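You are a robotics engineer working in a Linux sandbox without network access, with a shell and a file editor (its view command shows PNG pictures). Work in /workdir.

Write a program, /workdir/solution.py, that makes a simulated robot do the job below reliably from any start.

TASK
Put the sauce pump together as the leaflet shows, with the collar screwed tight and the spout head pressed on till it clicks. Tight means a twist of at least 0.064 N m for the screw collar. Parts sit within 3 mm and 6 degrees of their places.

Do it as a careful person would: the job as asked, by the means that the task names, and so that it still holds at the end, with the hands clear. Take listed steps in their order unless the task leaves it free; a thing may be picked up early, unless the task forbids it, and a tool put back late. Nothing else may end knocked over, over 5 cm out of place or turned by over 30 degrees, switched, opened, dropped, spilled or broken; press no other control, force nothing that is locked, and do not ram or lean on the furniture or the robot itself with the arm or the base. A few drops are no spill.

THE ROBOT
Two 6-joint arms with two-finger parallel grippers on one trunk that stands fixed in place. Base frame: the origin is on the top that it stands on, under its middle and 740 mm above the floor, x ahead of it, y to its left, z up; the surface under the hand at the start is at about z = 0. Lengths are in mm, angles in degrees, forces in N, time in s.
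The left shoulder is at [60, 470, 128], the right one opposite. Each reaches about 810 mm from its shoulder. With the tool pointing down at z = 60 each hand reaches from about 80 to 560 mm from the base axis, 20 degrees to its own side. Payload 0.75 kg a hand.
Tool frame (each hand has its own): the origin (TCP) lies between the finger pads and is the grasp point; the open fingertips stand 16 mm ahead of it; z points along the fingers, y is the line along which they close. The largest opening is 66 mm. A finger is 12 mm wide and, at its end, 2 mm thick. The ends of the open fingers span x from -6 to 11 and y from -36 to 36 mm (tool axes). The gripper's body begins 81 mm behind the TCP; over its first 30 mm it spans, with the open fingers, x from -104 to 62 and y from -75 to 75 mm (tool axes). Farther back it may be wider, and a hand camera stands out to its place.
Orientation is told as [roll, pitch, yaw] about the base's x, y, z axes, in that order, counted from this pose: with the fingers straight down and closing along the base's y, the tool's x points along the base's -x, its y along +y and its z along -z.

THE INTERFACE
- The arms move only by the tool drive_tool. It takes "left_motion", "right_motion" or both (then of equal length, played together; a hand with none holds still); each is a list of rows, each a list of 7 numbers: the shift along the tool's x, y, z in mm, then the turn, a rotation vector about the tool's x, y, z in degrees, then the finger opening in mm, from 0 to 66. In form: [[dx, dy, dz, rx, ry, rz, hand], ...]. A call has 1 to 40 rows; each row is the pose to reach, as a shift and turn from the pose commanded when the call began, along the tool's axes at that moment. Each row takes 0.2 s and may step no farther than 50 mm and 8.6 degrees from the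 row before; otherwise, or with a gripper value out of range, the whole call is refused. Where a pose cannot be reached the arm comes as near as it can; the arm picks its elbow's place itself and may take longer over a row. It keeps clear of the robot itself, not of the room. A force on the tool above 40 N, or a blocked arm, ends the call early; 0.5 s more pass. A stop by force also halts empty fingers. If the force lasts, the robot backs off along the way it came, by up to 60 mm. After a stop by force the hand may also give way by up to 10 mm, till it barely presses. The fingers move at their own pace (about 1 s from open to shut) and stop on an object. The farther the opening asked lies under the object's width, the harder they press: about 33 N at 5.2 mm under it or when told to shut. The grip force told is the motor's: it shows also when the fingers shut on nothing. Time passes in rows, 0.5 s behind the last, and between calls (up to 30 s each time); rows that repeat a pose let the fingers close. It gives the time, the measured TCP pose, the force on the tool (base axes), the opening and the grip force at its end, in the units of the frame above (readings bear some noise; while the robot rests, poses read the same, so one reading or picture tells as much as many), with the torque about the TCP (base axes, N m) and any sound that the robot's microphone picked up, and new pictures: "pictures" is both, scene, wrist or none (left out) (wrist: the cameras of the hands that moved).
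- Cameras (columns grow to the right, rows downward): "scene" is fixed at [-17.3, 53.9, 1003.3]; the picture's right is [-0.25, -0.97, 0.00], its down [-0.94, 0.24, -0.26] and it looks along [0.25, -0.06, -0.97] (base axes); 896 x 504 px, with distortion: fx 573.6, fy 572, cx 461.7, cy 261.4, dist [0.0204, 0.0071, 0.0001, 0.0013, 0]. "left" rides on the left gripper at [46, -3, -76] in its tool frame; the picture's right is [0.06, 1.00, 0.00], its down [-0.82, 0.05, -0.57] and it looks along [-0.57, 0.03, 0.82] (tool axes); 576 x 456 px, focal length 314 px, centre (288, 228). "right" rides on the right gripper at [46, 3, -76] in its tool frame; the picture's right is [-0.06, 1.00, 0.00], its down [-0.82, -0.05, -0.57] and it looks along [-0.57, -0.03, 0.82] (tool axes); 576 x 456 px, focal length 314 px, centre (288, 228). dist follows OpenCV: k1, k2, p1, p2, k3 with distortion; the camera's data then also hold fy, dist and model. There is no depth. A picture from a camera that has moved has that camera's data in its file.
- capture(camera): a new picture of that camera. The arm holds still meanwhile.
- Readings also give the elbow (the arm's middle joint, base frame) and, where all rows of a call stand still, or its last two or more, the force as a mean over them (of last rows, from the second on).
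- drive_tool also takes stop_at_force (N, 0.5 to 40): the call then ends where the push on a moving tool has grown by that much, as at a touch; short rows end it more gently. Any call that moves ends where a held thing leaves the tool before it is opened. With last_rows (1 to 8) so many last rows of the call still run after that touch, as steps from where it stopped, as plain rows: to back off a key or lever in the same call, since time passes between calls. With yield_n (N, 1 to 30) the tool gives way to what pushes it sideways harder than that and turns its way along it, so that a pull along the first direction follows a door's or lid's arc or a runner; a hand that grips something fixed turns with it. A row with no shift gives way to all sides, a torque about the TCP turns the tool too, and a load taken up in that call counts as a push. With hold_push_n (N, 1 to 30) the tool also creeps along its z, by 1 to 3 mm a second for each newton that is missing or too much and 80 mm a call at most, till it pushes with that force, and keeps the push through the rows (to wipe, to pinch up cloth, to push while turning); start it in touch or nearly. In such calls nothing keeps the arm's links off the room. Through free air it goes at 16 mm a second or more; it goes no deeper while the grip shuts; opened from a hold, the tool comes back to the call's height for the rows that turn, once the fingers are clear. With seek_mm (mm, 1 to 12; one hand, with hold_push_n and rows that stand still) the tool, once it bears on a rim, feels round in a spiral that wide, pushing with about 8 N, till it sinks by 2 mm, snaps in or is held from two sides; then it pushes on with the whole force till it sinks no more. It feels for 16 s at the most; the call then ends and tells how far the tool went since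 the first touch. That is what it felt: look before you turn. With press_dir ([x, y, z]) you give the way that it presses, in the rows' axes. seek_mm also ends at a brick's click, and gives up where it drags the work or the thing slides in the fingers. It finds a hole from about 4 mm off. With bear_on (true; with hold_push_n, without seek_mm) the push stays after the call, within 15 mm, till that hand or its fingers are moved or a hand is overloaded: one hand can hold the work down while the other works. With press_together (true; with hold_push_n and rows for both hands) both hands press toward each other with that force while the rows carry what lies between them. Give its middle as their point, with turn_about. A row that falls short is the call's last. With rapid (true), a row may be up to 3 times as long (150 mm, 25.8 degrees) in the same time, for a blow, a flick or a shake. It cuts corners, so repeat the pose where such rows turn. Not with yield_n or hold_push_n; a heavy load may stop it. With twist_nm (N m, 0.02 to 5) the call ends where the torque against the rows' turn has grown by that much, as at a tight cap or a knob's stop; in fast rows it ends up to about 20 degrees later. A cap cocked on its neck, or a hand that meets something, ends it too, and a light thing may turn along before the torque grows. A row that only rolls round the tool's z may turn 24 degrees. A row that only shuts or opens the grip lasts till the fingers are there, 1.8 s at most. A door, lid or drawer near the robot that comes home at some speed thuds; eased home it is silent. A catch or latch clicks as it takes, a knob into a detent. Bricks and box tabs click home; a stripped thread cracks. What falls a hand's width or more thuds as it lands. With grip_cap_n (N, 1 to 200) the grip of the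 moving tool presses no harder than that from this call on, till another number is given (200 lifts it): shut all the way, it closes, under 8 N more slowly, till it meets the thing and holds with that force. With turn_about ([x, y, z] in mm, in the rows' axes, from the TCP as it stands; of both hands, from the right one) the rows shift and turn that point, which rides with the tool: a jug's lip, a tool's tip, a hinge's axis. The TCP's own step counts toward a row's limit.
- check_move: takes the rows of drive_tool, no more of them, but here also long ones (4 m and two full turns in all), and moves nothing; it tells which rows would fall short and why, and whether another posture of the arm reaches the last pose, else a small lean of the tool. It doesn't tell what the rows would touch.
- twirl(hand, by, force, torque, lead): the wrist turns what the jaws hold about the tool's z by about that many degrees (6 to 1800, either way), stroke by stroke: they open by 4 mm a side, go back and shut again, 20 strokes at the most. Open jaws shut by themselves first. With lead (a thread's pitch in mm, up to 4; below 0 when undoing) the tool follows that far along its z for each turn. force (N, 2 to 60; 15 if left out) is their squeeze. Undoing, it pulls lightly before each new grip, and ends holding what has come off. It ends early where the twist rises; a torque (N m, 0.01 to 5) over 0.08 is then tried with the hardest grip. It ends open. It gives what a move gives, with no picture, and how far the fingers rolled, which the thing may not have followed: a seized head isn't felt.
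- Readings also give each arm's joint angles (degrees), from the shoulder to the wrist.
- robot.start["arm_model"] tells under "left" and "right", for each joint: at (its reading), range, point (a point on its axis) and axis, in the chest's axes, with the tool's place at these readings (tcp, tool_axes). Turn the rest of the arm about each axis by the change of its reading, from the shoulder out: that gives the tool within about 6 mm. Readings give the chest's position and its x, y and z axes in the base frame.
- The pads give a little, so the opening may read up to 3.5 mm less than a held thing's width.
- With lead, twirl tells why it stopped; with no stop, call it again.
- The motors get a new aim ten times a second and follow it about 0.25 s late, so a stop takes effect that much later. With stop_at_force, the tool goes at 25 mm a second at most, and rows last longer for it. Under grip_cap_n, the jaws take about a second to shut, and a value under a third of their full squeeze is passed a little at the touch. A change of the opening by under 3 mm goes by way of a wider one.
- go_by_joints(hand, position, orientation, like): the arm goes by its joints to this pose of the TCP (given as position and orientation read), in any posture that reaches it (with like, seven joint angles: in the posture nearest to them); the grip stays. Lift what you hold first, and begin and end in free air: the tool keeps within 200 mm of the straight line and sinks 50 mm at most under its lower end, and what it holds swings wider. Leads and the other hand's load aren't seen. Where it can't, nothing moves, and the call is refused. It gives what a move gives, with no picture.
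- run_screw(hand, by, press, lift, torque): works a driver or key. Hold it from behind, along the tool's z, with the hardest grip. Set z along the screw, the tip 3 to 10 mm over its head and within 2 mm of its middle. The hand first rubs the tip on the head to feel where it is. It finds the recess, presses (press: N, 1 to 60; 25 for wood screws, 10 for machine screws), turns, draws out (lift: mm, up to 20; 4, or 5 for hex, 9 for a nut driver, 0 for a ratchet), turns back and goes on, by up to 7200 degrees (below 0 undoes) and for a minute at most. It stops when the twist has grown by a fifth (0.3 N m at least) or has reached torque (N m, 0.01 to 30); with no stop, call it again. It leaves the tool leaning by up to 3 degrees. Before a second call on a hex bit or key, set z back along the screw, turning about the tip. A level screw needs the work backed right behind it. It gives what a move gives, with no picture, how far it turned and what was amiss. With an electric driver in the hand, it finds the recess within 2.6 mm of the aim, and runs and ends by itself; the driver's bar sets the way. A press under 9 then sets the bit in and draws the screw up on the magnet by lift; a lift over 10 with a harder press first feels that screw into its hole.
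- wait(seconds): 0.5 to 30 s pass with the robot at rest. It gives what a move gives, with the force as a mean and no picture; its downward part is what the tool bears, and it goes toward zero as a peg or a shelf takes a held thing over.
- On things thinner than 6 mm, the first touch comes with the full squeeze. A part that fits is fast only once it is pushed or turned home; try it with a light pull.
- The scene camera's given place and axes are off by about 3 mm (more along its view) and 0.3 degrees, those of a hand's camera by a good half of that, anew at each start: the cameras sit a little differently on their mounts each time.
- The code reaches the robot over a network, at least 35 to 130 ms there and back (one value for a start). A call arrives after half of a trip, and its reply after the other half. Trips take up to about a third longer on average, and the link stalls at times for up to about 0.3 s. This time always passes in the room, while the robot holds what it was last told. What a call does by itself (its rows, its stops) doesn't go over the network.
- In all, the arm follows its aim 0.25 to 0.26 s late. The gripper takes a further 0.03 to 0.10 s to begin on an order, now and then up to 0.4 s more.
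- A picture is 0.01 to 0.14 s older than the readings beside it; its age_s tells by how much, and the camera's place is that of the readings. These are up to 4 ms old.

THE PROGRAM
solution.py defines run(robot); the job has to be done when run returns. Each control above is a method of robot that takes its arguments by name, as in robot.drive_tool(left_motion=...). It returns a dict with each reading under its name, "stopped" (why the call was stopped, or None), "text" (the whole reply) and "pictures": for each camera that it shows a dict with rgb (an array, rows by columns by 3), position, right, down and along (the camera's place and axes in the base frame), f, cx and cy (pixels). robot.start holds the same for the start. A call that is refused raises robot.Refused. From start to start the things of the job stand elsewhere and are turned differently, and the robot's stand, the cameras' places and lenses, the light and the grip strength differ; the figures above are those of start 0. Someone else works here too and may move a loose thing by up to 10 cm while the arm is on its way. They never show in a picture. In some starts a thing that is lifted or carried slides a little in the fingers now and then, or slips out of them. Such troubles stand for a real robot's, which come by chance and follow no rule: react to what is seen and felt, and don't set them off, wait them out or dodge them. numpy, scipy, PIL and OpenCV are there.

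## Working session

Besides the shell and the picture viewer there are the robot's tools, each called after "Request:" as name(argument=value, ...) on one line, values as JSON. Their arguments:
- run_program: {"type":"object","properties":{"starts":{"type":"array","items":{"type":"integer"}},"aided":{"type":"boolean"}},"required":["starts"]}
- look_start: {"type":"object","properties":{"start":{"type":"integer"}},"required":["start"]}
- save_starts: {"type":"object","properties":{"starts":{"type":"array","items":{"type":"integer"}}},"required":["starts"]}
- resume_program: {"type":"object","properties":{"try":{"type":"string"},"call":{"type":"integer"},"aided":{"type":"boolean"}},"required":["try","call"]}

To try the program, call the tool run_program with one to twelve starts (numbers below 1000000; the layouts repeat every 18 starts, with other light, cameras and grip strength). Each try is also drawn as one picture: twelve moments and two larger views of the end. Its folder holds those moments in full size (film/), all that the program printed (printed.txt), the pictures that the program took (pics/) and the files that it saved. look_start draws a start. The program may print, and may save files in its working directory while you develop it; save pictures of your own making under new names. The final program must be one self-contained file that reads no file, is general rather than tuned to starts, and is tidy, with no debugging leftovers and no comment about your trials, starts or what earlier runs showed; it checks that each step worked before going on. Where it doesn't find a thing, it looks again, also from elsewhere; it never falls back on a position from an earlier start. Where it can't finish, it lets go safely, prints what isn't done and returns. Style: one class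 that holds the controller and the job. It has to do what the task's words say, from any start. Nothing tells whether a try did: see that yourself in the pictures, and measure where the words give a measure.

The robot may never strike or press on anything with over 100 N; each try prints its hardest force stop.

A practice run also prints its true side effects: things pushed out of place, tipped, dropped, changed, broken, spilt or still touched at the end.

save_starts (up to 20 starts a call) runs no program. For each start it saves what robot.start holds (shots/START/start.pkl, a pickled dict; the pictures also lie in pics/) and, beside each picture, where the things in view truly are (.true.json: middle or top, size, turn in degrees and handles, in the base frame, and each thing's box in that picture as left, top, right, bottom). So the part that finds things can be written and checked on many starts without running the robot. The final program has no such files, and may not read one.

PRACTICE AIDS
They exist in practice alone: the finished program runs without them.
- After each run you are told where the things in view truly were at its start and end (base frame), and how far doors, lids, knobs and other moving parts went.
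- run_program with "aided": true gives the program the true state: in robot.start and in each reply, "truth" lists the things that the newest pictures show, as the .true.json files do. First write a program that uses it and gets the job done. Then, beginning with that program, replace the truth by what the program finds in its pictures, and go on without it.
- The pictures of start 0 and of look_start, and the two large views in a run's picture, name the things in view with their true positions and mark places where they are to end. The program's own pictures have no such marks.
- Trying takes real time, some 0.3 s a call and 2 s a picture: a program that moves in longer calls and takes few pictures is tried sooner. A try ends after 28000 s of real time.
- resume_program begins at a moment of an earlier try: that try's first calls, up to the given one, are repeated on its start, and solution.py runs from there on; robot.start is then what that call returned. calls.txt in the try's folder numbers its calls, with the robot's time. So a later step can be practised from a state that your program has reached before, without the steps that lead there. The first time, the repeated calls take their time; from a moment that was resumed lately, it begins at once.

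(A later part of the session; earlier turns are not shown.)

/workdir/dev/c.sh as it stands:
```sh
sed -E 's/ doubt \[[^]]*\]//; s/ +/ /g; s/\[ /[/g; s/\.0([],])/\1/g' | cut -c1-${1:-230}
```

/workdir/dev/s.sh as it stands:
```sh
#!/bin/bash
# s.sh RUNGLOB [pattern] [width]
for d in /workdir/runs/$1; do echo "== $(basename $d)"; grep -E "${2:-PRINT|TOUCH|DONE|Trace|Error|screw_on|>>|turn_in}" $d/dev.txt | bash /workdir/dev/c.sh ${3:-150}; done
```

Request:
run_program(starts=[0,1,2,4,5,6,7,8,9], aided=true)

```text
start 0: the program ran to its end; ended at 1007 s after 752 calls; force stops 0; side effects: none; picture: runs/025_start0/film.png
truly, at the start (base frame, mm): sauce jar middle [347.0, 107.0, 43.0], turned 130.0 degrees; pump lid middle [322.0, 347.0, 19.0], turned -1.0 degrees; pump barrel middle [316.0, -279.0, 51.0], turned 141.0 degrees; valve ball middle [177.0, -252.0, 8.0], turned -19.0 degrees; pump spring middle [249.0, -113.0, 22.0], turned 57.0 degrees; plunger middle [128.0, -187.0, 43.0], turned 37.0 degrees; screw collar middle [197.0, 155.0, 9.0], turned -71.0 degrees; spout head middle [431.0, -167.0, 17.0], turned -70.0 degrees; green parts tray middle [300.0, -120.0, 8.0], turned -90.0 degrees; sauce pump leaflet middle [600.0, 100.0, 133.0], turned -90.0 degrees; green lid tray middle [336.0, 340.0, 5.0], turned -91.0 degrees; glass cloth middle [578.0, -256.0, 27.0], its own corners [[540.0, -300.0, 1.0], [548.0, -385.0, 6.0], [612.0, -285.0, 1.0], [522.0, -140.0, 11.0]], 17% lying open
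truly, at the end (base frame, mm): sauce jar middle [347.0, 109.0, 43.0], turned 131.0 degrees; pump lid middle [346.0, 109.0, 92.0], turned -49.0 degrees; pump barrel middle [343.0, 111.0, 91.0], turned 174.0 degrees; valve ball middle [177.0, -252.0, 8.0], turned -19.0 degrees; pump spring middle [249.0, -113.0, 22.0], turned 57.0 degrees; plunger middle [128.0, -187.0, 43.0], turned 37.0 degrees; screw collar middle [197.0, 155.0, 9.0], turned -71.0 degrees; spout head middle [431.0, -167.0, 17.0], turned -70.0 degrees; teal t-shirt middle [382.0, 583.0, 44.0], its own corners (two of the hem, then the upper outer ends) [[288.0, 575.0, 3.0], [392.0, 601.0, 2.0], [301.0, 454.0, 12.0], [313.0, 642.0, 1.0]], the middle of its top edge [492.0, 551.0, 5.0], 12% lying open; green lid tray middle [336.0, 340.0, 5.0], turned -91.0 degrees; box of nitrile gloves middle [480.0, -800.0, 241.0], turned 90.0 degrees; glass cloth middle [578.0, -256.0, 27.0], its own corners [[540.0, -300.0, 1.0], [548.0, -385.0, 6.0], [612.0, -285.0, 1.0], [522.0, -140.0, 11.0]], 17% lying open; green parts tray middle [300.0, -120.0, 8.0], turned -90.0 degrees
Setback: the barrel didn't go into its place.
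Setback: the barrel didn't go into its place.
Setback: the barrel didn't sit in its place.
Setback: the barrel wasn't where it had been.
Setback: the barrel wasn't where it had been.
Not fitted: barrel, ball, spring, plunger, collar, head

start 1: the program ran to its end; ended at 1237 s after 561 calls; force stops 0; side effects: none; picture: runs/025_start1/film.png
truly, at the start (base frame, mm): sauce jar middle [185.0, 103.0, 43.0], turned -94.0 degrees; pump lid middle [226.0, 318.0, 19.0], turned -21.0 degrees; pump barrel middle [74.0, -273.0, 51.0], turned -108.0 degrees; valve ball middle [135.0, -38.0, 18.0], turned -109.0 degrees; pump spring middle [171.0, -252.0, 18.0], turned -98.0 degrees; plunger middle [304.0, 103.0, 43.0], turned 149.0 degrees; screw collar middle [232.0, -160.0, 13.0], turned 75.0 degrees; spout head middle [320.0, -173.0, 17.0], turned -63.0 degrees; teal t-shirt middle [282.0, 583.0, 44.0], its own corners (two of the hem, then the upper outer ends) [[188.0, 575.0, 3.0], [292.0, 601.0, 2.0], [201.0, 454.0, 12.0], [213.0, 642.0, 1.0]], the middle of its top edge [392.0, 551.0, 5.0], 12% lying open; green lid tray middle [200.0, 320.0, 5.0], turned -90.0 degrees; sauce pump leaflet middle [505.0, 121.0, 133.0], turned -89.0 degrees; glass cloth middle [478.0, -256.0, 27.0], its own corners [[440.0, -300.0, 1.0], [448.0, -386.0, 6.0], [512.0, -285.0, 1.0], [422.0, -140.0, 11.0]], 17% lying open; green parts tray middle [200.0, -120.0, 8.0], turned -90.0 degrees
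truly, at the end (base frame, mm): sauce jar middle [188.0, 97.0, 43.0], turned -97.0 degrees; pump lid middle [188.0, 98.0, 92.0], turned -97.0 degrees; pump barrel middle [188.0, 97.0, 75.0], turned 173.0 degrees; plunger middle [189.0, 97.0, 131.0], turned 125.0 degrees; screw collar middle [188.0, 97.0, 122.0], turned 153.0 degrees; spout head middle [161.0, 101.0, 176.0], turned -97.0 degrees; teal t-shirt middle [282.0, 583.0, 44.0], its own corners (two of the hem, then the upper outer ends) [[188.0, 575.0, 3.0], [292.0, 601.0, 2.0], [201.0, 454.0, 12.0], [213.0, 642.0, 1.0]], the middle of its top edge [392.0, 551.0, 5.0], 12% lying open; green lid tray middle [200.0, 320.0, 5.0], turned -90.0 degrees; glass cloth middle [478.0, -256.0, 27.0], its own corners [[440.0, -300.0, 1.0], [448.0, -386.0, 6.0], [512.0, -285.0, 1.0], [422.0, -140.0, 11.0]], 17% lying open; box of nitrile gloves middle [380.0, -800.0, 241.0], turned 90.0 degrees; detergent capsule middle [21.0, -722.0, 296.0], turned 180.0 degrees; sauce pump leaflet middle [505.0, 121.0, 133.0], turned -89.0 degrees; green parts tray middle [164.0, -135.0, 8.0], turned -111.0 degrees; box of nitrile gloves middle [520.0, -800.0, 241.0], turned 90.0 degrees
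Setback: the collar wasn't where it had been.
Setback: the collar didn't sit in its place.
Setback: the head didn't sit in its place.
The pump is put together.

start 2: the program ran to its end; ended at 1230 s after 671 calls; force stops 0; side effects: none; picture: runs/025_start2/film.png
truly, at the start (base frame, mm): sauce jar middle [298.0, 61.0, 43.0], turned 0.0 degrees; pump lid middle [273.0, 268.0, 19.0], turned 6.0 degrees; pump barrel middle [225.0, -194.0, 55.0], turned -130.0 degrees; valve ball middle [379.0, -315.0, 8.0], turned 74.0 degrees; pump spring middle [431.0, -242.0, 18.0], turned -178.0 degrees; plunger middle [-33.0, -139.0, 43.0], turned 51.0 degrees; screw collar middle [234.0, -318.0, 9.0], turned -28.0 degrees; spout head middle [393.0, -98.0, 17.0], turned 15.0 degrees; teal t-shirt middle [332.0, 533.0, 44.0], its own corners (two of the hem, then the upper outer ends) [[238.0, 525.0, 3.0], [342.0, 551.0, 2.0], [251.0, 404.0, 12.0], [263.0, 592.0, 1.0]], the middle of its top edge [442.0, 501.0, 5.0], 12% lying open; green lid tray middle [271.0, 285.0, 5.0], turned -94.0 degrees; green parts tray middle [250.0, -170.0, 8.0], turned -90.0 degrees; glass cloth middle [527.0, -307.0, 27.0], its own corners [[489.0, -350.0, 1.0], [498.0, -436.0, 6.0], [562.0, -335.0, 1.0], [472.0, -190.0, 11.0]], 17% lying open
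truly, at the end (base frame, mm): sauce jar middle [299.0, 60.0, 43.0], turned -1.0 degrees; pump lid middle [298.0, 61.0, 92.0], turned -2.0 degrees; pump barrel middle [298.0, 61.0, 75.0], turned 179.0 degrees; plunger middle [297.0, 61.0, 131.0], turned -71.0 degrees; screw collar middle [298.0, 61.0, 122.0], turned 33.0 degrees; spout head middle [296.0, 34.0, 177.0], turned -2.0 degrees; teal t-shirt middle [332.0, 533.0, 44.0], its own corners (two of the hem, then the upper outer ends) [[238.0, 525.0, 3.0], [342.0, 551.0, 2.0], [251.0, 404.0, 12.0], [263.0, 592.0, 1.0]], the middle of its top edge [442.0, 501.0, 5.0], 12% lying open; green lid tray middle [271.0, 285.0, 5.0], turned -94.0 degrees; glass cloth middle [527.0, -307.0, 27.0], its own corners [[489.0, -350.0, 1.0], [498.0, -436.0, 6.0], [562.0, -335.0, 1.0], [472.0, -190.0, 11.0]], 17% lying open; green parts tray middle [249.0, -171.0, 8.0], turned -90.0 degrees
Setback: the barrel didn't go into its place.
The pump is put together.

start 4: the program ran to its end; ended at 998 s after 512 calls; force stops 0; side effects: none; picture: runs/025_start4/film.png
truly, at the start (base frame, mm): sauce jar middle [315.0, 164.0, 43.0], turned -180.0 degrees; pump lid middle [269.0, 340.0, 19.0], turned 2.0 degrees; pump barrel middle [385.0, 40.0, 51.0], turned -68.0 degrees; valve ball middle [441.0, 11.0, 8.0], turned 176.0 degrees; pump spring middle [70.0, -73.0, 18.0], turned -112.0 degrees; plunger middle [485.0, -207.0, 43.0], turned -73.0 degrees; screw collar middle [290.0, 69.0, 9.0], turned -177.0 degrees; spout head middle [86.0, -227.0, 17.0], turned -5.0 degrees; green parts tray middle [300.0, -120.0, 8.0], turned -90.0 degrees; green lid tray middle [269.0, 340.0, 5.0], turned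 -88.0 degrees; sauce pump leaflet middle [600.0, 100.0, 133.0], turned -90.0 degrees; glass cloth middle [578.0, -256.0, 27.0], its own corners [[540.0, -300.0, 1.0], [548.0, -385.0, 6.0], [612.0, -285.0, 1.0], [522.0, -140.0, 11.0]], 17% lying open; teal t-shirt middle [381.0, 583.0, 44.0], its own corners (two of the hem, then the upper outer ends) [[288.0, 575.0, 3.0], [392.0, 601.0, 2.0], [301.0, 454.0, 12.0], [313.0, 642.0, 1.0]], the middle of its top edge [492.0, 551.0, 5.0], 12% lying open
truly, at the end (base frame, mm): sauce jar middle [315.0, 164.0, 43.0], turned -180.0 degrees; pump lid middle [316.0, 164.0, 92.0], turned 0.0 degrees; pump barrel middle [316.0, 164.0, 75.0], turned 0.0 degrees; plunger middle [316.0, 165.0, 131.0], turned 19.0 degrees; screw collar middle [316.0, 164.0, 122.0], turned -177.0 degrees; spout head middle [316.0, 192.0, 176.0], turned -180.0 degrees; teal t-shirt middle [381.0, 583.0, 44.0], its own corners (two of the hem, then the upper outer ends) [[288.0, 575.0, 3.0], [392.0, 601.0, 2.0], [301.0, 454.0, 12.0], [313.0, 642.0, 1.0]], the middle of its top edge [492.0, 551.0, 5.0], 12% lying open; green lid tray middle [269.0, 340.0, 5.0], turned -88.0 degrees; detergent capsule middle [121.0, -722.0, 296.0], turned 180.0 degrees; box of nitrile gloves middle [480.0, -800.0, 241.0], turned 90.0 degrees; glass cloth middle [578.0, -256.0, 27.0], its own corners [[540.0, -300.0, 1.0], [548.0, -385.0, 6.0], [612.0, -285.0, 1.0], [522.0, -140.0, 11.0]], 17% lying open; green parts tray middle [300.0, -120.0, 8.0], turned -90.0 degrees; detergent capsule middle [-33.0, -722.0, 296.0], turned -179.0 degrees
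The pump is put together.

start 5: the program ran to its end; ended at 1158 s after 656 calls; force stops 0; side effects: none; picture: runs/025_start5/film.png
truly, at the start (base frame, mm): sauce jar middle [292.0, 97.0, 43.0], turned 7.0 degrees; pump lid middle [273.0, 322.0, 19.0], turned 1.0 degrees; pump barrel middle [457.0, -119.0, 51.0], turned 19.0 degrees; valve ball middle [114.0, -221.0, 8.0], turned -177.0 degrees; pump spring middle [395.0, -139.0, 22.0], turned 116.0 degrees; plunger middle [430.0, 56.0, 43.0], turned -103.0 degrees; screw collar middle [442.0, -258.0, 9.0], turned 53.0 degrees; spout head middle [220.0, -80.0, 21.0], turned -178.0 degrees; sauce pump leaflet middle [600.0, 100.0, 133.0], turned -90.0 degrees; green parts tray middle [300.0, -120.0, 8.0], turned -90.0 degrees; green lid tray middle [273.0, 322.0, 5.0], turned -89.0 degrees; glass cloth middle [578.0, -256.0, 27.0], its own corners [[540.0, -300.0, 1.0], [548.0, -385.0, 6.0], [612.0, -285.0, 1.0], [522.0, -140.0, 11.0]], 17% lying open
truly, at the end (base frame, mm): sauce jar middle [292.0, 96.0, 43.0], turned 6.0 degrees; pump lid middle [293.0, 96.0, 92.0], turned 6.0 degrees; pump barrel middle [293.0, 96.0, 75.0], turned 6.0 degrees; plunger middle [292.0, 96.0, 131.0], turned -156.0 degrees; screw collar middle [293.0, 96.0, 122.0], turned 3.0 degrees; spout head middle [295.0, 69.0, 177.0], turned 6.0 degrees; teal t-shirt middle [382.0, 583.0, 44.0], its own corners (two of the hem, then the upper outer ends) [[288.0, 575.0, 3.0], [392.0, 601.0, 2.0], [301.0, 454.0, 12.0], [313.0, 642.0, 1.0]], the middle of its top edge [492.0, 551.0, 5.0], 12% lying open; green lid tray middle [273.0, 322.0, 5.0], turned -89.0 degrees; detergent capsule middle [121.0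, -722.0, 296.0], turned 180.0 degrees; glass cloth middle [578.0, -256.0, 27.0], its own corners [[540.0, -300.0, 1.0], [548.0, -385.0, 6.0], [612.0, -285.0, 1.0], [522.0, -140.0, 11.0]], 17% lying open; box of nitrile gloves middle [480.0, -800.0, 241.0], turned 90.0 degrees; green parts tray middle [300.0, -120.0, 8.0], turned -90.0 degrees; detergent capsule middle [-33.0, -722.0, 296.0], turned -179.0 degrees
Setback: the barrel didn't go into its place.
The pump is put together.

start 6: the program ran to its end; ended at 797 s after 492 calls; force stops 0; side effects: none; picture: runs/025_start6/film.png
truly, at the start (base frame, mm): sauce jar middle [366.0, 140.0, 43.0], turned -175.0 degrees; pump lid middle [291.0, 324.0, 19.0], turned 172.0 degrees; pump barrel middle [478.0, -222.0, 51.0], turned 112.0 degrees; valve ball middle [362.0, -204.0, 18.0], turned -176.0 degrees; pump spring middle [121.0, 127.0, 18.0], turned 18.0 degrees; plunger middle [211.0, 146.0, 43.0], turned -89.0 degrees; screw collar middle [385.0, 5.0, 9.0], turned -52.0 degrees; spout head middle [114.0, -172.0, 17.0], turned -6.0 degrees; green parts tray middle [300.0, -120.0, 8.0], turned -90.0 degrees; green lid tray middle [315.0, 327.0, 5.0], turned -89.0 degrees; sauce pump leaflet middle [600.0, 100.0, 133.0], turned -90.0 degrees; glass cloth middle [578.0, -256.0, 27.0], its own corners [[540.0, -300.0, 1.0], [548.0, -385.0, 6.0], [612.0, -285.0, 1.0], [522.0, -140.0, 11.0]], 17% lying open
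truly, at the end (base frame, mm): sauce jar middle [366.0, 139.0, 43.0], turned -175.0 degrees; pump lid middle [367.0, 139.0, 92.0], turned -175.0 degrees; pump barrel middle [366.0, 140.0, 75.0], turned -175.0 degrees; pump spring middle [367.0, 139.0, 70.0], turned 53.0 degrees; plunger middle [199.0, 22.0, 43.0], turned 177.0 degrees; screw collar middle [385.0, 5.0, 9.0], turned -52.0 degrees; spout head middle [114.0, -172.0, 17.0], turned -6.0 degrees; teal t-shirt middle [382.0, 583.0, 44.0], its own corners (two of the hem, then the upper outer ends) [[288.0, 575.0, 3.0], [392.0, 601.0, 2.0], [301.0, 454.0, 12.0], [313.0, 642.0, 1.0]], the middle of its top edge [492.0, 551.0, 5.0], 12% lying open; green lid tray middle [315.0, 327.0, 5.0], turned -89.0 degrees; detergent capsule middle [121.0, -722.0, 296.0], turned 180.0 degrees; box of nitrile gloves middle [480.0, -800.0, 241.0], turned 90.0 degrees; glass cloth middle [578.0, -256.0, 27.0], its own corners [[540.0, -300.0, 1.0], [548.0, -385.0, 6.0], [612.0, -285.0, 1.0], [522.0, -140.0, 11.0]], 17% lying open; green parts tray middle [300.0, -120.0, 8.0], turned -90.0 degrees; detergent capsule middle [-33.0, -722.0, 296.0], turned -179.0 degrees
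Setback: the plunger didn't go into its place.
Setback: the plunger didn't go into its place.
Setback: the plunger didn't go into its place.
Setback: the plunger didn't go into its place.
Setback: the plunger didn't go into its place.
Not fitted: plunger, collar, head

start 7: the program ran to its end; ended at 1037 s after 516 calls; force stops 0; side effects: none; picture: runs/025_start7/film.png
truly, at the start (base frame, mm): sauce jar middle [274.0, 117.0, 43.0], turned 88.0 degrees; pump lid middle [320.0, 327.0, 19.0], turned -4.0 degrees; pump barrel middle [127.0, -217.0, 51.0], turned -83.0 degrees; valve ball middle [376.0, 200.0, 8.0], turned -116.0 degrees; pump spring middle [280.0, -273.0, 18.0], turned 48.0 degrees; plunger middle [424.0, 115.0, 43.0], turned -136.0 degrees; screw collar middle [303.0, -64.0, 13.0], turned -86.0 degrees; spout head middle [400.0, -270.0, 17.0], turned 80.0 degrees; green parts tray middle [300.0, -120.0, 8.0], turned -90.0 degrees; sauce pump leaflet middle [614.0, 105.0, 133.0], turned -90.0 degrees; glass cloth middle [578.0, -256.0, 27.0], its own corners [[540.0, -300.0, 1.0], [548.0, -385.0, 6.0], [612.0, -285.0, 1.0], [522.0, -140.0, 11.0]], 17% lying open; green lid tray middle [320.0, 327.0, 5.0], turned -94.0 degrees
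truly, at the end (base frame, mm): sauce jar middle [274.0, 117.0, 43.0], turned 88.0 degrees; pump lid middle [273.0, 116.0, 92.0], turned -92.0 degrees; pump barrel middle [273.0, 116.0, 75.0], turned -92.0 degrees; plunger middle [273.0, 116.0, 131.0], turned -168.0 degrees; screw collar middle [273.0, 116.0, 122.0], turned -149.0 degrees; spout head middle [300.0, 115.0, 176.0], turned 88.0 degrees; teal t-shirt middle [382.0, 583.0, 44.0], its own corners (two of the hem, then the upper outer ends) [[288.0, 575.0, 3.0], [392.0, 601.0, 2.0], [301.0, 454.0, 12.0], [313.0, 642.0, 1.0]], the middle of its top edge [492.0, 551.0, 5.0], 12% lying open; green lid tray middle [320.0, 327.0, 5.0], turned -94.0 degrees; box of nitrile gloves middle [480.0, -800.0, 241.0], turned 90.0 degrees; glass cloth middle [578.0, -256.0, 27.0], its own corners [[540.0, -300.0, 1.0], [548.0, -385.0, 6.0], [612.0, -285.0, 1.0], [522.0, -140.0, 11.0]], 17% lying open; green parts tray middle [300.0, -120.0, 8.0], turned -90.0 degrees
The pump is put together.

start 8: the program ran to its end; ended at 1150 s after 564 calls; force stops 0; side effects: none; picture: runs/025_start8/film.png
truly, at the start (base frame, mm): sauce jar middle [348.0, 77.0, 43.0], turned 161.0 degrees; pump lid middle [322.0, 321.0, 19.0], turned -2.0 degrees; pump barrel middle [313.0, -132.0, 55.0], turned -57.0 degrees; valve ball middle [246.0, 242.0, 18.0], turned -80.0 degrees; pump spring middle [83.0, -73.0, 18.0], turned -18.0 degrees; plunger middle [323.0, -268.0, 43.0], turned -174.0 degrees; screw collar middle [493.0, -170.0, 9.0], turned -103.0 degrees; spout head middle [159.0, -202.0, 17.0], turned -179.0 degrees; sauce pump leaflet middle [600.0, 100.0, 133.0], turned -90.0 degrees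; green parts tray middle [300.0, -120.0, 8.0], turned -90.0 degrees; green lid tray middle [322.0, 321.0, 5.0], turned -92.0 degrees; glass cloth middle [578.0, -256.0, 27.0], its own corners [[540.0, -300.0, 1.0], [548.0, -385.0, 6.0], [612.0, -285.0, 1.0], [522.0, -140.0, 11.0]], 17% lying open
truly, at the end (base frame, mm): sauce jar middle [348.0, 77.0, 43.0], turned 161.0 degrees; pump lid middle [349.0, 77.0, 92.0], turned -19.0 degrees; pump barrel middle [349.0, 76.0, 75.0], turned -111.0 degrees; plunger middle [350.0, 76.0, 131.0], turned -164.0 degrees; screw collar middle [349.0, 76.0, 122.0], turned -155.0 degrees; spout head middle [358.0, 102.0, 176.0], turned 161.0 degrees; teal t-shirt middle [382.0, 583.0, 44.0], its own corners (two of the hem, then the upper outer ends) [[288.0, 575.0, 3.0], [392.0, 601.0, 2.0], [301.0, 454.0, 12.0], [313.0, 642.0, 1.0]], the middle of its top edge [492.0, 551.0, 5.0], 12% lying open; green lid tray middle [322.0, 321.0, 5.0], turned -92.0 degrees; glass cloth middle [578.0, -256.0, 27.0], its own corners [[540.0, -300.0, 1.0], [548.0, -385.0, 6.0], [612.0, -285.0, 1.0], [522.0, -140.0, 11.0]], 17% lying open; green parts tray middle [300.0, -120.0, 8.0], turned -90.0 degrees; box of nitrile gloves middle [480.0, -800.0, 241.0], turned 90.0 degrees
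The pump is put together.

start 9: the program ran to its end; ended at 1430 s after 713 calls; force stops 0; side effects: none; picture: runs/025_start9/film.png
truly, at the start (base frame, mm): sauce jar middle [317.0, 17.0, 43.0], turned 138.0 degrees; pump lid middle [227.0, 232.0, 19.0], turned 3.0 degrees; pump barrel middle [361.0, -181.0, 55.0], turned -131.0 degrees; valve ball middle [144.0, -137.0, 18.0], turned 37.0 degrees; pump spring middle [242.0, -121.0, 18.0], turned -119.0 degrees; plunger middle [178.0, -261.0, 47.0], turned -144.0 degrees; screw collar middle [69.0, -328.0, 9.0], turned 146.0 degrees; spout head middle [359.0, -327.0, 17.0], turned -174.0 degrees; teal t-shirt middle [332.0, 483.0, 44.0], its own corners (two of the hem, then the upper outer ends) [[238.0, 475.0, 3.0], [342.0, 501.0, 2.0], [251.0, 354.0, 12.0], [263.0, 542.0, 1.0]], the middle of its top edge [442.0, 451.0, 5.0], 12% lying open; green parts tray middle [250.0, -220.0, 8.0], turned -90.0 degrees; glass cloth middle [528.0, -356.0, 27.0], its own corners [[490.0, -400.0, 1.0], [498.0, -485.0, 6.0], [562.0, -385.0, 1.0], [472.0, -240.0, 11.0]], 17% lying open; green lid tray middle [227.0, 232.0, 5.0], turned -87.0 degrees
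truly, at the end (base frame, mm): sauce jar middle [315.0, 20.0, 43.0], turned 138.0 degrees; pump lid middle [315.0, 22.0, 92.0], turned -42.0 degrees; pump barrel middle [314.0, 22.0, 75.0], turned -42.0 degrees; plunger middle [313.0, 21.0, 131.0], turned -101.0 degrees; screw collar middle [314.0, 22.0, 123.0], turned -75.0 degrees; spout head middle [332.0, 42.0, 177.0], turned 138.0 degrees; teal t-shirt middle [332.0, 483.0, 44.0], its own corners (two of the hem, then the upper outer ends) [[238.0, 475.0, 3.0], [342.0, 501.0, 2.0], [251.0, 354.0, 12.0], [263.0, 542.0, 1.0]], the middle of its top edge [442.0, 451.0, 5.0], 12% lying open; glass cloth middle [528.0, -356.0, 27.0], its own corners [[490.0, -400.0, 1.0], [498.0, -485.0, 6.0], [562.0, -385.0, 1.0], [472.0, -240.0, 11.0]], 17% lying open; green lid tray middle [227.0, 232.0, 5.0], turned -87.0 degrees; green parts tray middle [250.0, -220.0, 8.0], turned -90.0 degrees; detergent capsule middle [71.0, -822.0, 296.0], turned 180.0 degrees
Setback: the collar didn't get tight.
The pump is put together.
```

```bash
cd /workdir; dev/s.sh '025*' 'PRINT|DONE|Trace|Error|screw_on|>>|turn_in|peek|pinch spring|press_again' 110 | grep -v "DONE \(lid\|ball\|plunger\)"; for d in runs/025*; do echo $d $(grep -c "ease spring TOUCH" $d/dev.txt) $(grep -c "TOUCH" $d/dev.txt); done
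```

```text
== 025_start0
40 >> capture taken
210 turn_in -99 deg 17.4 -> 17.4
250 turn_in 99 deg 16.8 -> 16.8
325 PRINT Setback: the barrel didn't go into its place.
408 turn_in -99 deg 12.7 -> 12.7
450 turn_in 99 deg 9.2 -> 9.2
546 turn_in -99 deg 9.2 -> 9.2
574 PRINT Setback: the barrel didn't go into its place.
648 turn_in -99 deg 12.7 -> 12.7
689 turn_in 99 deg 13.8 -> 13.8
735 PRINT Setback: the barrel didn't sit in its place.
743 PRINT Setback: the barrel wasn't where it had been.
751 PRINT Setback: the barrel wasn't where it had been.
752 PRINT Not fitted: barrel, ball, spring, plunger, collar, head
== 025_start1
40 >> capture taken
186 turn_in 99 deg 16.1 -> 16.1
202 turn_in -15 deg 13.2 -> -2.9
209 DONE barrel:[186, 102, 75] z[24, 126] yaw175.0 tilt0 
236 >> drive_tool heard: thud
241 peek 3 wall 36 flange 117 glint 131 ring 44 core 14
261 pinch spring gap 23.0
291 peek 4 wall 45 flange 150 glint 48 ring 77 core 12
291 DONE spring:[186, 100, 70] z[52, 88] yaw-97.0 tilt0 
343 PRINT Setback: the collar wasn't where it had been.
427 screw_on collar by [0.4 -0.1 -0. -0.2 -0.3 -0.7] m0.46 s95 at [183.8 99.9 119.3] yaw-94 tilt0.5 collar:[18
434 >> twirl fingers rolled: 156.0 | strokes: 4 | stopped: the twist at the wrist rose to the torque asked for
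436 screw_on True {}
440 PRINT Setback: the collar didn't sit in its place.
450 screw_on collar by [0.2 -0. 0. -0.1 0.4 0.1] m0.48 s96 at [184. 96.2 118.2] yaw-97 tilt1.0 collar:[187, 97
456 >> twirl fingers rolled: -720.0 | strokes: 6
457 >> twirl fingers rolled: 720.0 | strokes: 6
458 >> twirl fingers rolled: 13.0 | strokes: 2 | stopped: the twist at the wrist rose to the torque asked for
460 screw_on True {'cocked': True}
464 DONE collar:[188, 98, 122] z[113, 130] yaw153.0 tilt0 
524 >> drive_tool heard: snap
533 PRINT Setback: the head didn't sit in its place.
556 press_again 
560 DONE head:[161, 101, 176] z[160, 193] yaw-97.0 tilt0 
561 PRINT The pump is put together.
== 025_start2
40 >> capture taken
193 turn_in -96 deg 17.2 -> 14.4
227 turn_in 9 deg 10.5 -> -6.7
227 PRINT Setback: the barrel didn't go into its place.
281 DONE barrel:[299, 60, 75] z[24, 126] yaw179.0 tilt0 
311 >> drive_tool heard: thud
316 peek 3 wall 38 flange 134 glint 93 ring 46 core 15
338 pinch spring gap 22.8
401 peek 4 wall 40 flange 138 glint 43 ring 68 core 14
401 DONE spring:[300, 62, 70] z[52, 88] yaw-115.0 tilt0 
575 screw_on collar by [0.5 0.4 0. 0.1 0.5 -0. ] m0.44 s97 at [300.1 59.9 120.3] yaw59 tilt0.2 collar:[300, 61
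582 >> twirl fingers rolled: 640.0 | strokes: 8
583 >> twirl fingers rolled: 84.0 | strokes: 3 | stopped: the twist at the wrist rose to the torque asked for
585 screw_on True {}
589 DONE collar:[298, 61, 122] z[113, 130] yaw33.0 tilt0 
661 >> drive_tool heard: snap
670 DONE head:[296, 34, 177] z[159, 194] yaw-2.0 tilt1 snap
671 PRINT The pump is put together.
== 025_start4
40 >> capture taken
162 turn_in 99 deg 17.3 -> 17.3
192 turn_in -54 deg 17.4 -> 1.1
199 DONE barrel:[315, 165, 75] z[24, 126] yaw1.0 tilt0 
224 >> drive_tool heard: thud
229 peek 3 wall 30 flange 66 glint 79 ring 39 core 10
248 pinch spring gap 22.8
282 peek 4 wall 34 flange 60 glint 45 ring 79 core 7
282 DONE spring:[315, 166, 70] z[52, 88] yaw-88.0 tilt0 
435 screw_on collar by [0.4 0.1 0. 0.5 -0.3 -0.3] m0.43 s96 at [322. 162.1 119.1] yaw1 tilt0.2 collar:[315, 16
440 >> twirl fingers rolled: 690.0 | strokes: 5
441 >> twirl fingers rolled: 18.0 | strokes: 2 | stopped: the twist at the wrist rose to the torque asked for
443 screw_on True {}
447 DONE collar:[316, 164, 122] z[113, 130] yaw-177.0 tilt0 
503 >> drive_tool heard: snap
511 DONE head:[316, 192, 176] z[159, 193] yaw-180.0 tilt1 snap
512 PRINT The pump is put together.
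== 025_start5
40 >> capture taken
186 turn_in -99 deg 17.2 -> 17.2
201 turn_in 6 deg 9.3 -> -6.1
201 PRINT Setback: the barrel didn't go into its place.
274 turn_in 99 deg 16.7 -> 16.7
310 turn_in -72 deg 16.5 -> -0.0
317 DONE barrel:[293, 96, 75] z[24, 126] yaw4.0 tilt0 
367 >> drive_tool heard: thud
372 peek 3 wall 30 flange 116 glint 67 ring 38 core 6
396 pinch spring gap 22.9
432 pinch spring gap 22.9
465 peek 4 wall 38 flange 120 glint 32 ring 72 core 5
465 DONE spring:[291, 94, 70] z[52, 88] yaw-144.0 tilt0 
594 screw_on collar by [0.4 0.4 -0. 0.4 -0.4 0.2] m0.48 s97 at [289.1 89.7 119.7] yaw-53 tilt0.4 collar:[292, 
599 >> twirl fingers rolled: 720.0 | strokes: 6
600 >> twirl fingers rolled: 1.0 | strokes: 2 | stopped: the twist at the wrist rose to the torque asked for
602 screw_on True {}
606 DONE collar:[293, 96, 122] z[113, 130] yaw3.0 tilt0 
647 >> drive_tool heard: snap
655 DONE head:[295, 69, 177] z[159, 194] yaw6.0 tilt1 snap
656 PRINT The pump is put together.
== 025_start6
40 >> capture taken
178 turn_in -24 deg 17.0 -> 0.9
185 DONE barrel:[368, 138, 75] z[24, 126] yaw-176.0 tilt0 
240 >> drive_tool heard: thud
245 peek 3 wall 42 flange 86 glint 119 ring 56 core 19
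266 pinch spring gap 22.9
299 peek 4 wall 34 flange 52 glint 56 ring 76 core 14
299 DONE spring:[368, 137, 70] z[52, 88] yaw52.0 tilt0 
343 PRINT Setback: the plunger didn't go into its place.
378 PRINT Setback: the plunger didn't go into its place.
412 PRINT Setback: the plunger didn't go into its place.
446 PRINT Setback: the plunger didn't go into its place.
478 PRINT Setback: the plunger didn't go into its place.
492 PRINT Not fitted: plunger, collar, head
== 025_start7
40 >> capture taken
177 turn_in 24 deg 17.1 -> 0.9
184 DONE barrel:[275, 116, 75] z[24, 126] yaw-91.0 tilt0 
214 >> drive_tool heard: thud
219 peek 3 wall 40 flange 106 glint 119 ring 49 core 16
239 pinch spring gap 22.7
274 pinch spring gap 22.7
306 peek 4 wall 57 flange 98 glint 52 ring 85 core 17
306 DONE spring:[274, 117, 70] z[52, 88] yaw47.0 tilt0 
433 screw_on collar by [0.4 0.1 0. 0. -0.5 -0.5] m0.38 s97 at [273.5 116.3 119.4] yaw-62 tilt0.2 collar:[274, 
440 >> twirl fingers rolled: 690.0 | strokes: 5
441 >> twirl fingers rolled: 23.0 | strokes: 2 | stopped: the twist at the wrist rose to the torque asked for
443 screw_on True {}
447 DONE collar:[273, 116, 122] z[113, 130] yaw-149.0 tilt0 
507 >> drive_tool heard: snap
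515 DONE head:[300, 115, 176] z[159, 194] yaw88.0 tilt1 snap
516 PRINT The pump is put together.
== 025_start8
40 >> capture taken
176 DONE barrel:[350, 78, 75] z[24, 126] yaw-108.0 tilt0 
207 >> drive_tool heard: thud
213 peek 3 wall 21 flange 44 glint 68 ring 30 core 6
234 pinch spring gap 22.9
271 peek 4 wall 34 flange 63 glint 51 ring 68 core 7
271 DONE spring:[349, 78, 70] z[52, 88] yaw27.0 tilt0 
474 screw_on collar by [0.5 0.3 -0. -0.1 0.3 -0.3] m0.44 s93 at [350.2 74.7 119.6] yaw-48 tilt0.2 collar:[350,
477 >> twirl fingers rolled: 521.0 | strokes: 8
478 >> twirl fingers rolled: 202.0 | strokes: 5 | stopped: the twist at the wrist rose to the torque asked for
480 screw_on True {}
484 DONE collar:[349, 76, 122] z[113, 130] yaw-155.0 tilt0 
555 >> drive_tool heard: snap
563 DONE head:[358, 102, 176] z[158, 193] yaw161.0 tilt2 snap
564 PRINT The pump is put together.
== 025_start9
40 >> capture taken
185 turn_in 72 deg 16.7 -> 0.5
192 DONE barrel:[319, 18, 75] z[24, 126] yaw-42.0 tilt0 
226 peek 3 wall 33 flange 122 glint 80 ring 50 core 17
247 pinch spring gap 23.1
285 peek 4 wall 41 flange 127 glint 52 ring 103 core 14
285 DONE spring:[318, 17, 70] z[52, 88] yaw-159.0 tilt0 
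442 screw_on collar by [0.3 0.4 0. 0.2 -0.7 -1.1] m0.40 s96 at [317. 19.7 118.2] yaw19 tilt1.0 collar:[318, 18
449 >> twirl stopped: the force on the tool changed by as much as was asked; the commanded pose is now the mea
451 PRINT Setback: the collar didn't get tight.
462 screw_on collar by [0.1 -0.3 -0. -0.4 -0. -0.2] m0.47 s99 at [315.9 20.6 117.6] yaw18 tilt2.9 collar:[318,
469 >> twirl fingers rolled: 404.0 | strokes: 7
470 >> twirl fingers rolled: 23.0 | strokes: 2 | stopped: the twist at the wrist rose to the torque asked for
472 screw_on True {'cocked': False}
476 DONE collar:[313, 21, 123] z[114, 131] yaw-75.0 tilt0 
703 >> drive_tool heard: snap
712 DONE head:[332, 42, 177] z[159, 194] yaw138.0 tilt1 snap
713 PRINT The pump is put together.
runs/025_start0 0 1
runs/025_start1 0 0
runs/025_start2 0 0
runs/025_start4 0 0
runs/025_start5 1 1
runs/025_start6 0 1
runs/025_start7 0 0
runs/025_start8 0 2
runs/025_start9 0 8
```

```bash
cd /workdir; awk '$1>=95 && $1<=330' runs/025_start0/dev.txt | grep -v "sight_pump lid" | bash dev/c.sh 190 | head -80
```

```text
97 sight barrel by [0. -0. -0. -0.1 -0.1 0.2] m0.53 s116 at [314.3 -279.8 0.2] yaw-0 tilt0.0 barrel:[316, -279, 51] z[0, 102] yaw141.0 tilt0
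98 pinch barrel gap 31.2
100 check_hold barrel by [0.5 -0. 0. -0.7 -1. -0. ] m0.55 s82 at [312. -277.1 31.5] yaw-0 tilt0.4 in [2.6 -1. 104.5] barrel:[313, -276, 83] z[32, 134] yaw141.0 tilt1
103 check_hold barrel by [0.2 0. 0. 0.1 -0.3 -0.2] m0.51 s83 at [200. 7.9 11.4] yaw-0 tilt1.0 in [2.7 -1.3 104.3] barrel:[201, 9, 62] z[10, 113] yaw141.0 tilt1
108 lower barrel from 14.0 to 0.8 off [2.2 1.3] F[1.8 3.8 14.1] gap31.2
112 sight barrel by [-0. -0. 0. -2. -2.4 0.6] m0.54 s124 at [200.3 8.9 0.6] yaw-0 tilt0.0 barrel:[202, 10, 51] z[0, 102] yaw141.0 tilt0
112 plan barrel left 0.2 22 [73. 27. 76. 2. 76. -18.] [345. 107. 24.] t0.2
115 sight barrel by [-0. -0. -0. -1.6 -0.2 0.4] m0.65 s123 at [198.7 8.7 0.4] yaw-0 tilt0.0 barrel:[202, 10, 51] z[0, 102] yaw141.0 tilt0
118 sight barrel by [0. -0. 0. -0.2 0. 0.5] m0.63 s120 at [198.5 8.8 0.5] yaw-0 tilt0.0 barrel:[202, 10, 51] z[0, 102] yaw141.0 tilt0
121 sight barrel by [0. -0. -0. 0.2 -0.3 0.9] m0.60 s119 at [198.7 8.5 0.9] yaw-0 tilt0.0 barrel:[202, 10, 51] z[0, 102] yaw141.0 tilt0
122 pinch barrel gap 31.0
124 check_hold barrel by [0. -0.2 -0. -0.2 0.1 -0.9] m0.56 s80 at [196.3 9.6 27.8] yaw-0 tilt0.8 in [4. 0.1 105.9] barrel:[200, 10, 77] z[26, 128] yaw141.0 tilt1
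127 check_hold barrel by [0. 0.1 -0. 0.2 -0.1 -0.3] m0.57 s80 at [359.7 87.1 125.8] yaw40 tilt0.7 in [4.2 -0. 105.5] barrel:[363, 87, 175] z[124, 227] yaw-178.0 tilt1
129 check_hold barrel by [-0.1 0.1 0. 0.1 0.1 -0.1] m0.57 s80 at [342.9 106.3 120.9] yaw40 tilt0.3 in [4.3 0.1 105.4] barrel:[346, 107, 170] z[119, 221] yaw-178.0 tilt0
142 ease barrel TOUCH h-1.4 hop [0. 0.] off [0.1 0. ] [0.4 0.2] last [-1. 0.1] Fz -2 2 0 -1 2 -3 -3 -1 2 3
144 check_hold barrel by [0.1 0. -0. 0.1 -0.1 -0.1] m0.57 s80 at [344.6 107.7 117. ] yaw40 tilt0.2 in [4.4 0. 105.3] barrel:[348, 108, 166] z[115, 217] yaw-178.0 tilt0
161 ease barrel FREE h-5.5 hop [-1.3 0. ] off [-0.1 0.3] [0.3 0.3] last [-0.7 0.5] Fz -1 2 2 2 2 1 2 1 2 2 1 2
177 lower barrel from 74.5 to 17.4 off [1.8 -0.3] F[2.2 -2.1 13.4] gap31.0
210 turn_in -99 deg 17.4 -> 17.4
211 check_hold barrel by [-0.1 -0.9 -0. -0.6 0.1 0.4] m0.58 s73 at [343.7 104.5 41.4] yaw-59 tilt0.9 in [3.7 0.1 105.7] barrel:[348, 106, 91] z[40, 142] yaw86.0 tilt0
213 check_hold barrel by [-0. -0.4 0. -0.6 0. -0.1] m0.53 s73 at [345.2 106.8 52.7] yaw-59 tilt0.3 in [3.1 0.1 105.6] barrel:[349, 108, 103] z[51, 154] yaw86.0 tilt1
217 lower barrel from 23.0 to 16.8 off [3.7 -0.9] F[1.8 -1.1 11.8] gap31.3
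250 turn_in 99 deg 16.8 -> 16.8
251 check_hold barrel by [0.1 -0.6 0. 0.4 0. -1.2] m0.39 s83 at [348.8 105.6 32.4] yaw40 tilt1.4 in [3.4 0.2 114.3] barrel:[350, 108, 91] z[40, 142] yaw171.0 tilt0
251 check_hold barrel by [0.2 -0.1 -0. 0.4 0. -0.4] m0.43 s79 at [340.2 115.9 32.5] yaw40 tilt7.2 in [16.9 0.2 114.3] barrel:[350, 108, 91] z[40, 142] yaw171.0 tilt0
253 check_hold barrel by [0. -0.4 -0. -0.2 -0.1 -0.1] m0.47 s80 at [346.6 108.9 37.7] yaw40 tilt0.5 in [16.7 0.1 114.1] barrel:[351, 107, 97] z[43, 151] yaw172.0 tilt6
258 lower barrel from 14.5 to 7.3 off [4.2 -3. ] F[3.5 -2.3 14.8] gap30.4
259 check_hold barrel by [-0.2 -0.4 0. 0.2 0. -0.8] m0.35 s79 at [348.3 102.6 32.4] yaw41 tilt1.8 in [16.8 0.1 113.3] barrel:[349, 105, 91] z[40, 142] yaw174.0 tilt0
259 check_hold barrel by [-0.2 0. 0.1 0.3 0. -0.8] m0.37 s78 at [345.8 105.5 32.4] yaw41 tilt0.9 in [20.7 0.1 112.8] barrel:[349, 105, 91] z[40, 142] yaw174.0 tilt0
261 check_hold barrel by [0. 0.1 -0. 0.3 -0. -0.1] m0.36 s78 at [345.4 104.1 39.2] yaw41 tilt0.0 in [20.9 0. 112.7] barrel:[348, 104, 97] z[46, 149] yaw174.0 tilt1
261 check_hold barrel by [0. 0.1 -0. 0.3 -0. -0.1] m0.36 s78 at [345.4 104.1 39.2] yaw41 tilt0.0 in [20.9 0. 112.7] barrel:[348, 104, 97] z[46, 149] yaw174.0 tilt1
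265 lower barrel from 11.7 to 7.9 off [3.9 -2.7] F[1.4 -1.7 14. ] gap30.4
266 check_hold barrel by [0.2 -0. -0. 0.2 0.1 -0.2] m0.37 s77 at [349. 105.5 32.5] yaw41 tilt1.0 in [21.1 0.2 112.5] barrel:[351, 108, 91] z[40, 142] yaw175.0 tilt0
266 check_hold barrel by [0.2 -0. -0. 0.2 0.1 -0.2] m0.37 s77 at [349. 105.5 32.5] yaw41 tilt1.0 in [21.1 0.2 112.5] barrel:[351, 108, 91] z[40, 142] yaw175.0 tilt0
268 check_hold barrel by [-0.2 0.1 0.1 0.2 0. -0.3] m0.38 s78 at [346. 108.2 39.8] yaw41 tilt0.5 in [21.3 0.2 112.2] barrel:[348, 110, 98] z[47, 150] yaw175.0 tilt1
268 check_hold barrel by [-0.2 0.1 0.1 0.2 0. -0.3] m0.38 s78 at [346. 108.2 39.8] yaw41 tilt0.5 in [21.3 0.2 112.2] barrel:[348, 110, 98] z[47, 150] yaw175.0 tilt1
272 lower barrel from 14.5 to 8.5 off [2.3 -2.7] F[1.3 -3.4 12.8] gap30.4
273 check_hold barrel by [-0.1 0.2 0. 0.2 -0. 0. ] m0.37 s78 at [348.2 104. 32.5] yaw41 tilt0.6 in [21.6 0.1 112.2] barrel:[350, 106, 91] z[40, 142] yaw175.0 tilt0
273 check_hold barrel by [-0.1 0.2 0. 0.2 -0. 0. ] m0.37 s78 at [348.2 104. 32.5] yaw41 tilt0.6 in [21.6 0.1 112.2] barrel:[350, 106, 91] z[40, 142] yaw175.0 tilt0
275 check_hold barrel by [0.1 0.1 -0. 0.3 0. -0.2] m0.38 s78 at [346.6 107.1 39.9] yaw41 tilt0.3 in [21.8 0.1 112. ] barrel:[349, 108, 98] z[46, 149] yaw175.0 tilt1
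275 check_hold barrel by [0.1 0.1 -0. 0.3 0. -0.2] m0.38 s78 at [346.6 107.1 39.9] yaw41 tilt0.3 in [21.8 0.1 112. ] barrel:[349, 108, 98] z[46, 149] yaw175.0 tilt1
278 lower barrel from 11.9 to 8.5 off [3.3 -0.9] F[1.9 -1.3 10.7] gap30.4
279 check_hold barrel by [0. 0.1 -0. 0.2 0. -0. ] m0.38 s78 at [346.8 105.5 32.8] yaw41 tilt0.6 in [22. 0.2 112. ] barrel:[348, 107, 91] z[40, 142] yaw175.0 tilt0
279 check_hold barrel by [0. 0.1 -0. 0.2 0. -0. ] m0.38 s78 at [346.8 105.5 32.8] yaw41 tilt0.6 in [22. 0.2 112. ] barrel:[348, 107, 91] z[40, 142] yaw175.0 tilt0
281 check_hold barrel by [0. 0.1 -0. 0.2 0. -0.2] m0.40 s77 at [344.7 108. 38.8] yaw41 tilt0.4 in [22.3 0.2 111.8] barrel:[347, 109, 97] z[45, 148] yaw175.0 tilt1
286 lower barrel from 14.6 to 8.4 off [3.4 -1.1] F[-3.5 2.8 12.2] gap30.4
287 check_hold barrel by [-0.1 0.2 0. 0.2 0.1 0.2] m0.35 s78 at [350.6 104.6 32.6] yaw41 tilt0.8 in [22.5 0.3 112. ] barrel:[352, 107, 91] z[40, 142] yaw175.0 tilt0
287 check_hold barrel by [-0.1 0.2 0. 0.2 0.1 0.2] m0.35 s78 at [350.6 104.6 32.6] yaw41 tilt0.8 in [22.5 0.3 112. ] barrel:[352, 107, 91] z[40, 142] yaw175.0 tilt0
289 check_hold barrel by [-0.1 0.1 0. 0.2 0. 0.1] m0.38 s78 at [348.6 105.9 42.6] yaw41 tilt0.1 in [22.7 0.3 112. ] barrel:[351, 107, 101] z[50, 152] yaw175.0 tilt1
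289 check_hold barrel by [-0.1 0.1 0. 0.2 0. 0.1] m0.38 s78 at [348.6 105.9 42.6] yaw41 tilt0.1 in [22.7 0.3 112. ] barrel:[351, 107, 101] z[50, 152] yaw175.0 tilt1
293 lower barrel from 12.8 to 8.2 off [2. -3.8] F[-0.4 -1. 13.6] gap30.4
294 check_hold barrel by [0. 0. -0. 0.2 0. -0.3] m0.37 s78 at [344.3 103.4 32.7] yaw41 tilt0.9 in [22.9 0.3 111.8] barrel:[346, 106, 91] z[40, 142] yaw175.0 tilt0
294 check_hold barrel by [0. 0. -0. 0.2 0. -0.3] m0.37 s78 at [344.3 103.4 32.7] yaw41 tilt0.9 in [22.9 0.3 111.8] barrel:[346, 106, 91] z[40, 142] yaw175.0 tilt0
296 check_hold barrel by [-0.1 0.2 0. 0.2 0. 0.1] m0.39 s78 at [342.9 106. 42.1] yaw41 tilt0.2 in [23.1 0.4 111.8] barrel:[345, 108, 100] z[49, 152] yaw175.0 tilt1
296 check_hold barrel by [-0.1 0.2 0. 0.2 0. 0.1] m0.39 s78 at [342.9 106. 42.1] yaw41 tilt0.2 in [23.1 0.4 111.8] barrel:[345, 108, 100] z[49, 152] yaw175.0 tilt1
301 lower barrel from 16.0 to 8.3 off [2.7 -2.9] F[-0.1 -1.8 13.2] gap30.4
302 check_hold barrel by [0. 0.1 -0. 0.2 0. -0.2] m0.39 s77 at [347.4 101.7 32.8] yaw41 tilt0.8 in [23.3 0.4 111.7] barrel:[349, 104, 91] z[40, 142] yaw175.0 tilt0
302 check_hold barrel by [0. 0.1 -0. 0.2 0. -0.2] m0.39 s77 at [347.4 101.7 32.8] yaw41 tilt0.8 in [23.3 0.4 111.7] barrel:[349, 104, 91] z[40, 142] yaw175.0 tilt0
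304 check_hold barrel by [0.1 0.1 -0. 0.2 0. -0.2] m0.39 s77 at [345. 105.5 40.6] yaw41 tilt0.2 in [23.6 0.4 111.5] barrel:[348, 107, 98] z[47, 150] yaw175.0 tilt1
304 check_hold barrel by [0.1 0.1 -0. 0.2 0. -0.2] m0.39 s77 at [345. 105.5 40.6] yaw41 tilt0.2 in [23.6 0.4 111.5] barrel:[348, 107, 98] z[47, 150] yaw175.0 tilt1
308 lower barrel from 13.5 to 8.3 off [2.6 -2.3] F[1. -0.4 11.2] gap30.4
309 check_hold barrel by [0.1 0.1 -0. 0.1 0. 0.1] m0.37 s76 at [346.5 107.2 32.7] yaw41 tilt0.7 in [23.7 0.5 111.5] barrel:[349, 110, 91] z[40, 142] yaw175.0 tilt0
309 check_hold barrel by [0.1 0.1 -0. 0.1 0. 0.1] m0.37 s76 at [346.5 107.2 32.7] yaw41 tilt0.7 in [23.7 0.5 111.5] barrel:[349, 110, 91] z[40, 142] yaw175.0 tilt0
311 check_hold barrel by [-0.1 0.1 0. 0.2 0. -0.1] m0.37 s77 at [346.1 110.4 40.3] yaw41 tilt0.4 in [23.9 0.5 111.5] barrel:[348, 112, 98] z[47, 150] yaw175.0 tilt1
311 check_hold barrel by [-0.1 0.1 0. 0.2 0. -0.1] m0.37 s77 at [346.1 110.4 40.3] yaw41 tilt0.4 in [23.9 0.5 111.5] barrel:[348, 112, 98] z[47, 150] yaw175.0 tilt1
315 lower barrel from 14.7 to 8.6 off [1.6 -1.5] F[1.4 -1.5 11.2] gap30.4
316 check_hold barrel by [0.1 0.1 -0. 0.2 0.1 0. ] m0.36 s76 at [347.8 107.7 32.9] yaw41 tilt0.6 in [24. 0.5 111.5] barrel:[350, 110, 91] z[40, 142] yaw175.0 tilt0
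316 check_hold barrel by [0.1 0.1 -0. 0.2 0.1 0. ] m0.36 s76 at [347.8 107.7 32.9] yaw41 tilt0.6 in [24. 0.5 111.5] barrel:[350, 110, 91] z[40, 142] yaw175.0 tilt0
318 check_hold barrel by [-0.1 0.1 0. 0.2 0. -0.1] m0.38 s76 at [346.7 110.4 39.2] yaw41 tilt0.2 in [24.2 0.5 111.4] barrel:[349, 111, 97] z[46, 149] yaw175.0 tilt1
318 check_hold barrel by [-0.1 0.1 0. 0.2 0. -0.1] m0.38 s76 at [346.7 110.4 39.2] yaw41 tilt0.2 in [24.2 0.5 111.4] barrel:[349, 111, 97] z[46, 149] yaw175.0 tilt1
322 lower barrel from 13.0 to 8.4 off [3.1 -2.2] F[0.4 0.7 12.1] gap30.4
323 check_hold barrel by [-0. 0.2 0. 0.3 -0. -0.1] m0.40 s76 at [345.6 104.5 32.8] yaw41 tilt0.7 in [24.5 0.5 111.3] barrel:[347, 107, 91] z[40, 142] yaw175.0 tilt0
325 check_hold barrel by [0. 0.2 -0. 0.3 -0. -0.2] m0.38 s76 at [342.5 106.7 40.1] yaw40 tilt0.3 in [24.8 0.5 111.1] barrel:[345, 108, 98] z[46, 149] yaw174.0 tilt1
325 check_hold barrel by [0. 0.2 -0. 0.3 -0. -0.2] m0.38 s76 at [342.5 106.7 40.1] yaw40 tilt0.3 in [24.8 0.5 111.1] barrel:[345, 108, 98] z[46, 149] yaw174.0 tilt1
325 PRINT Setback: the barrel didn't go into its place.
```

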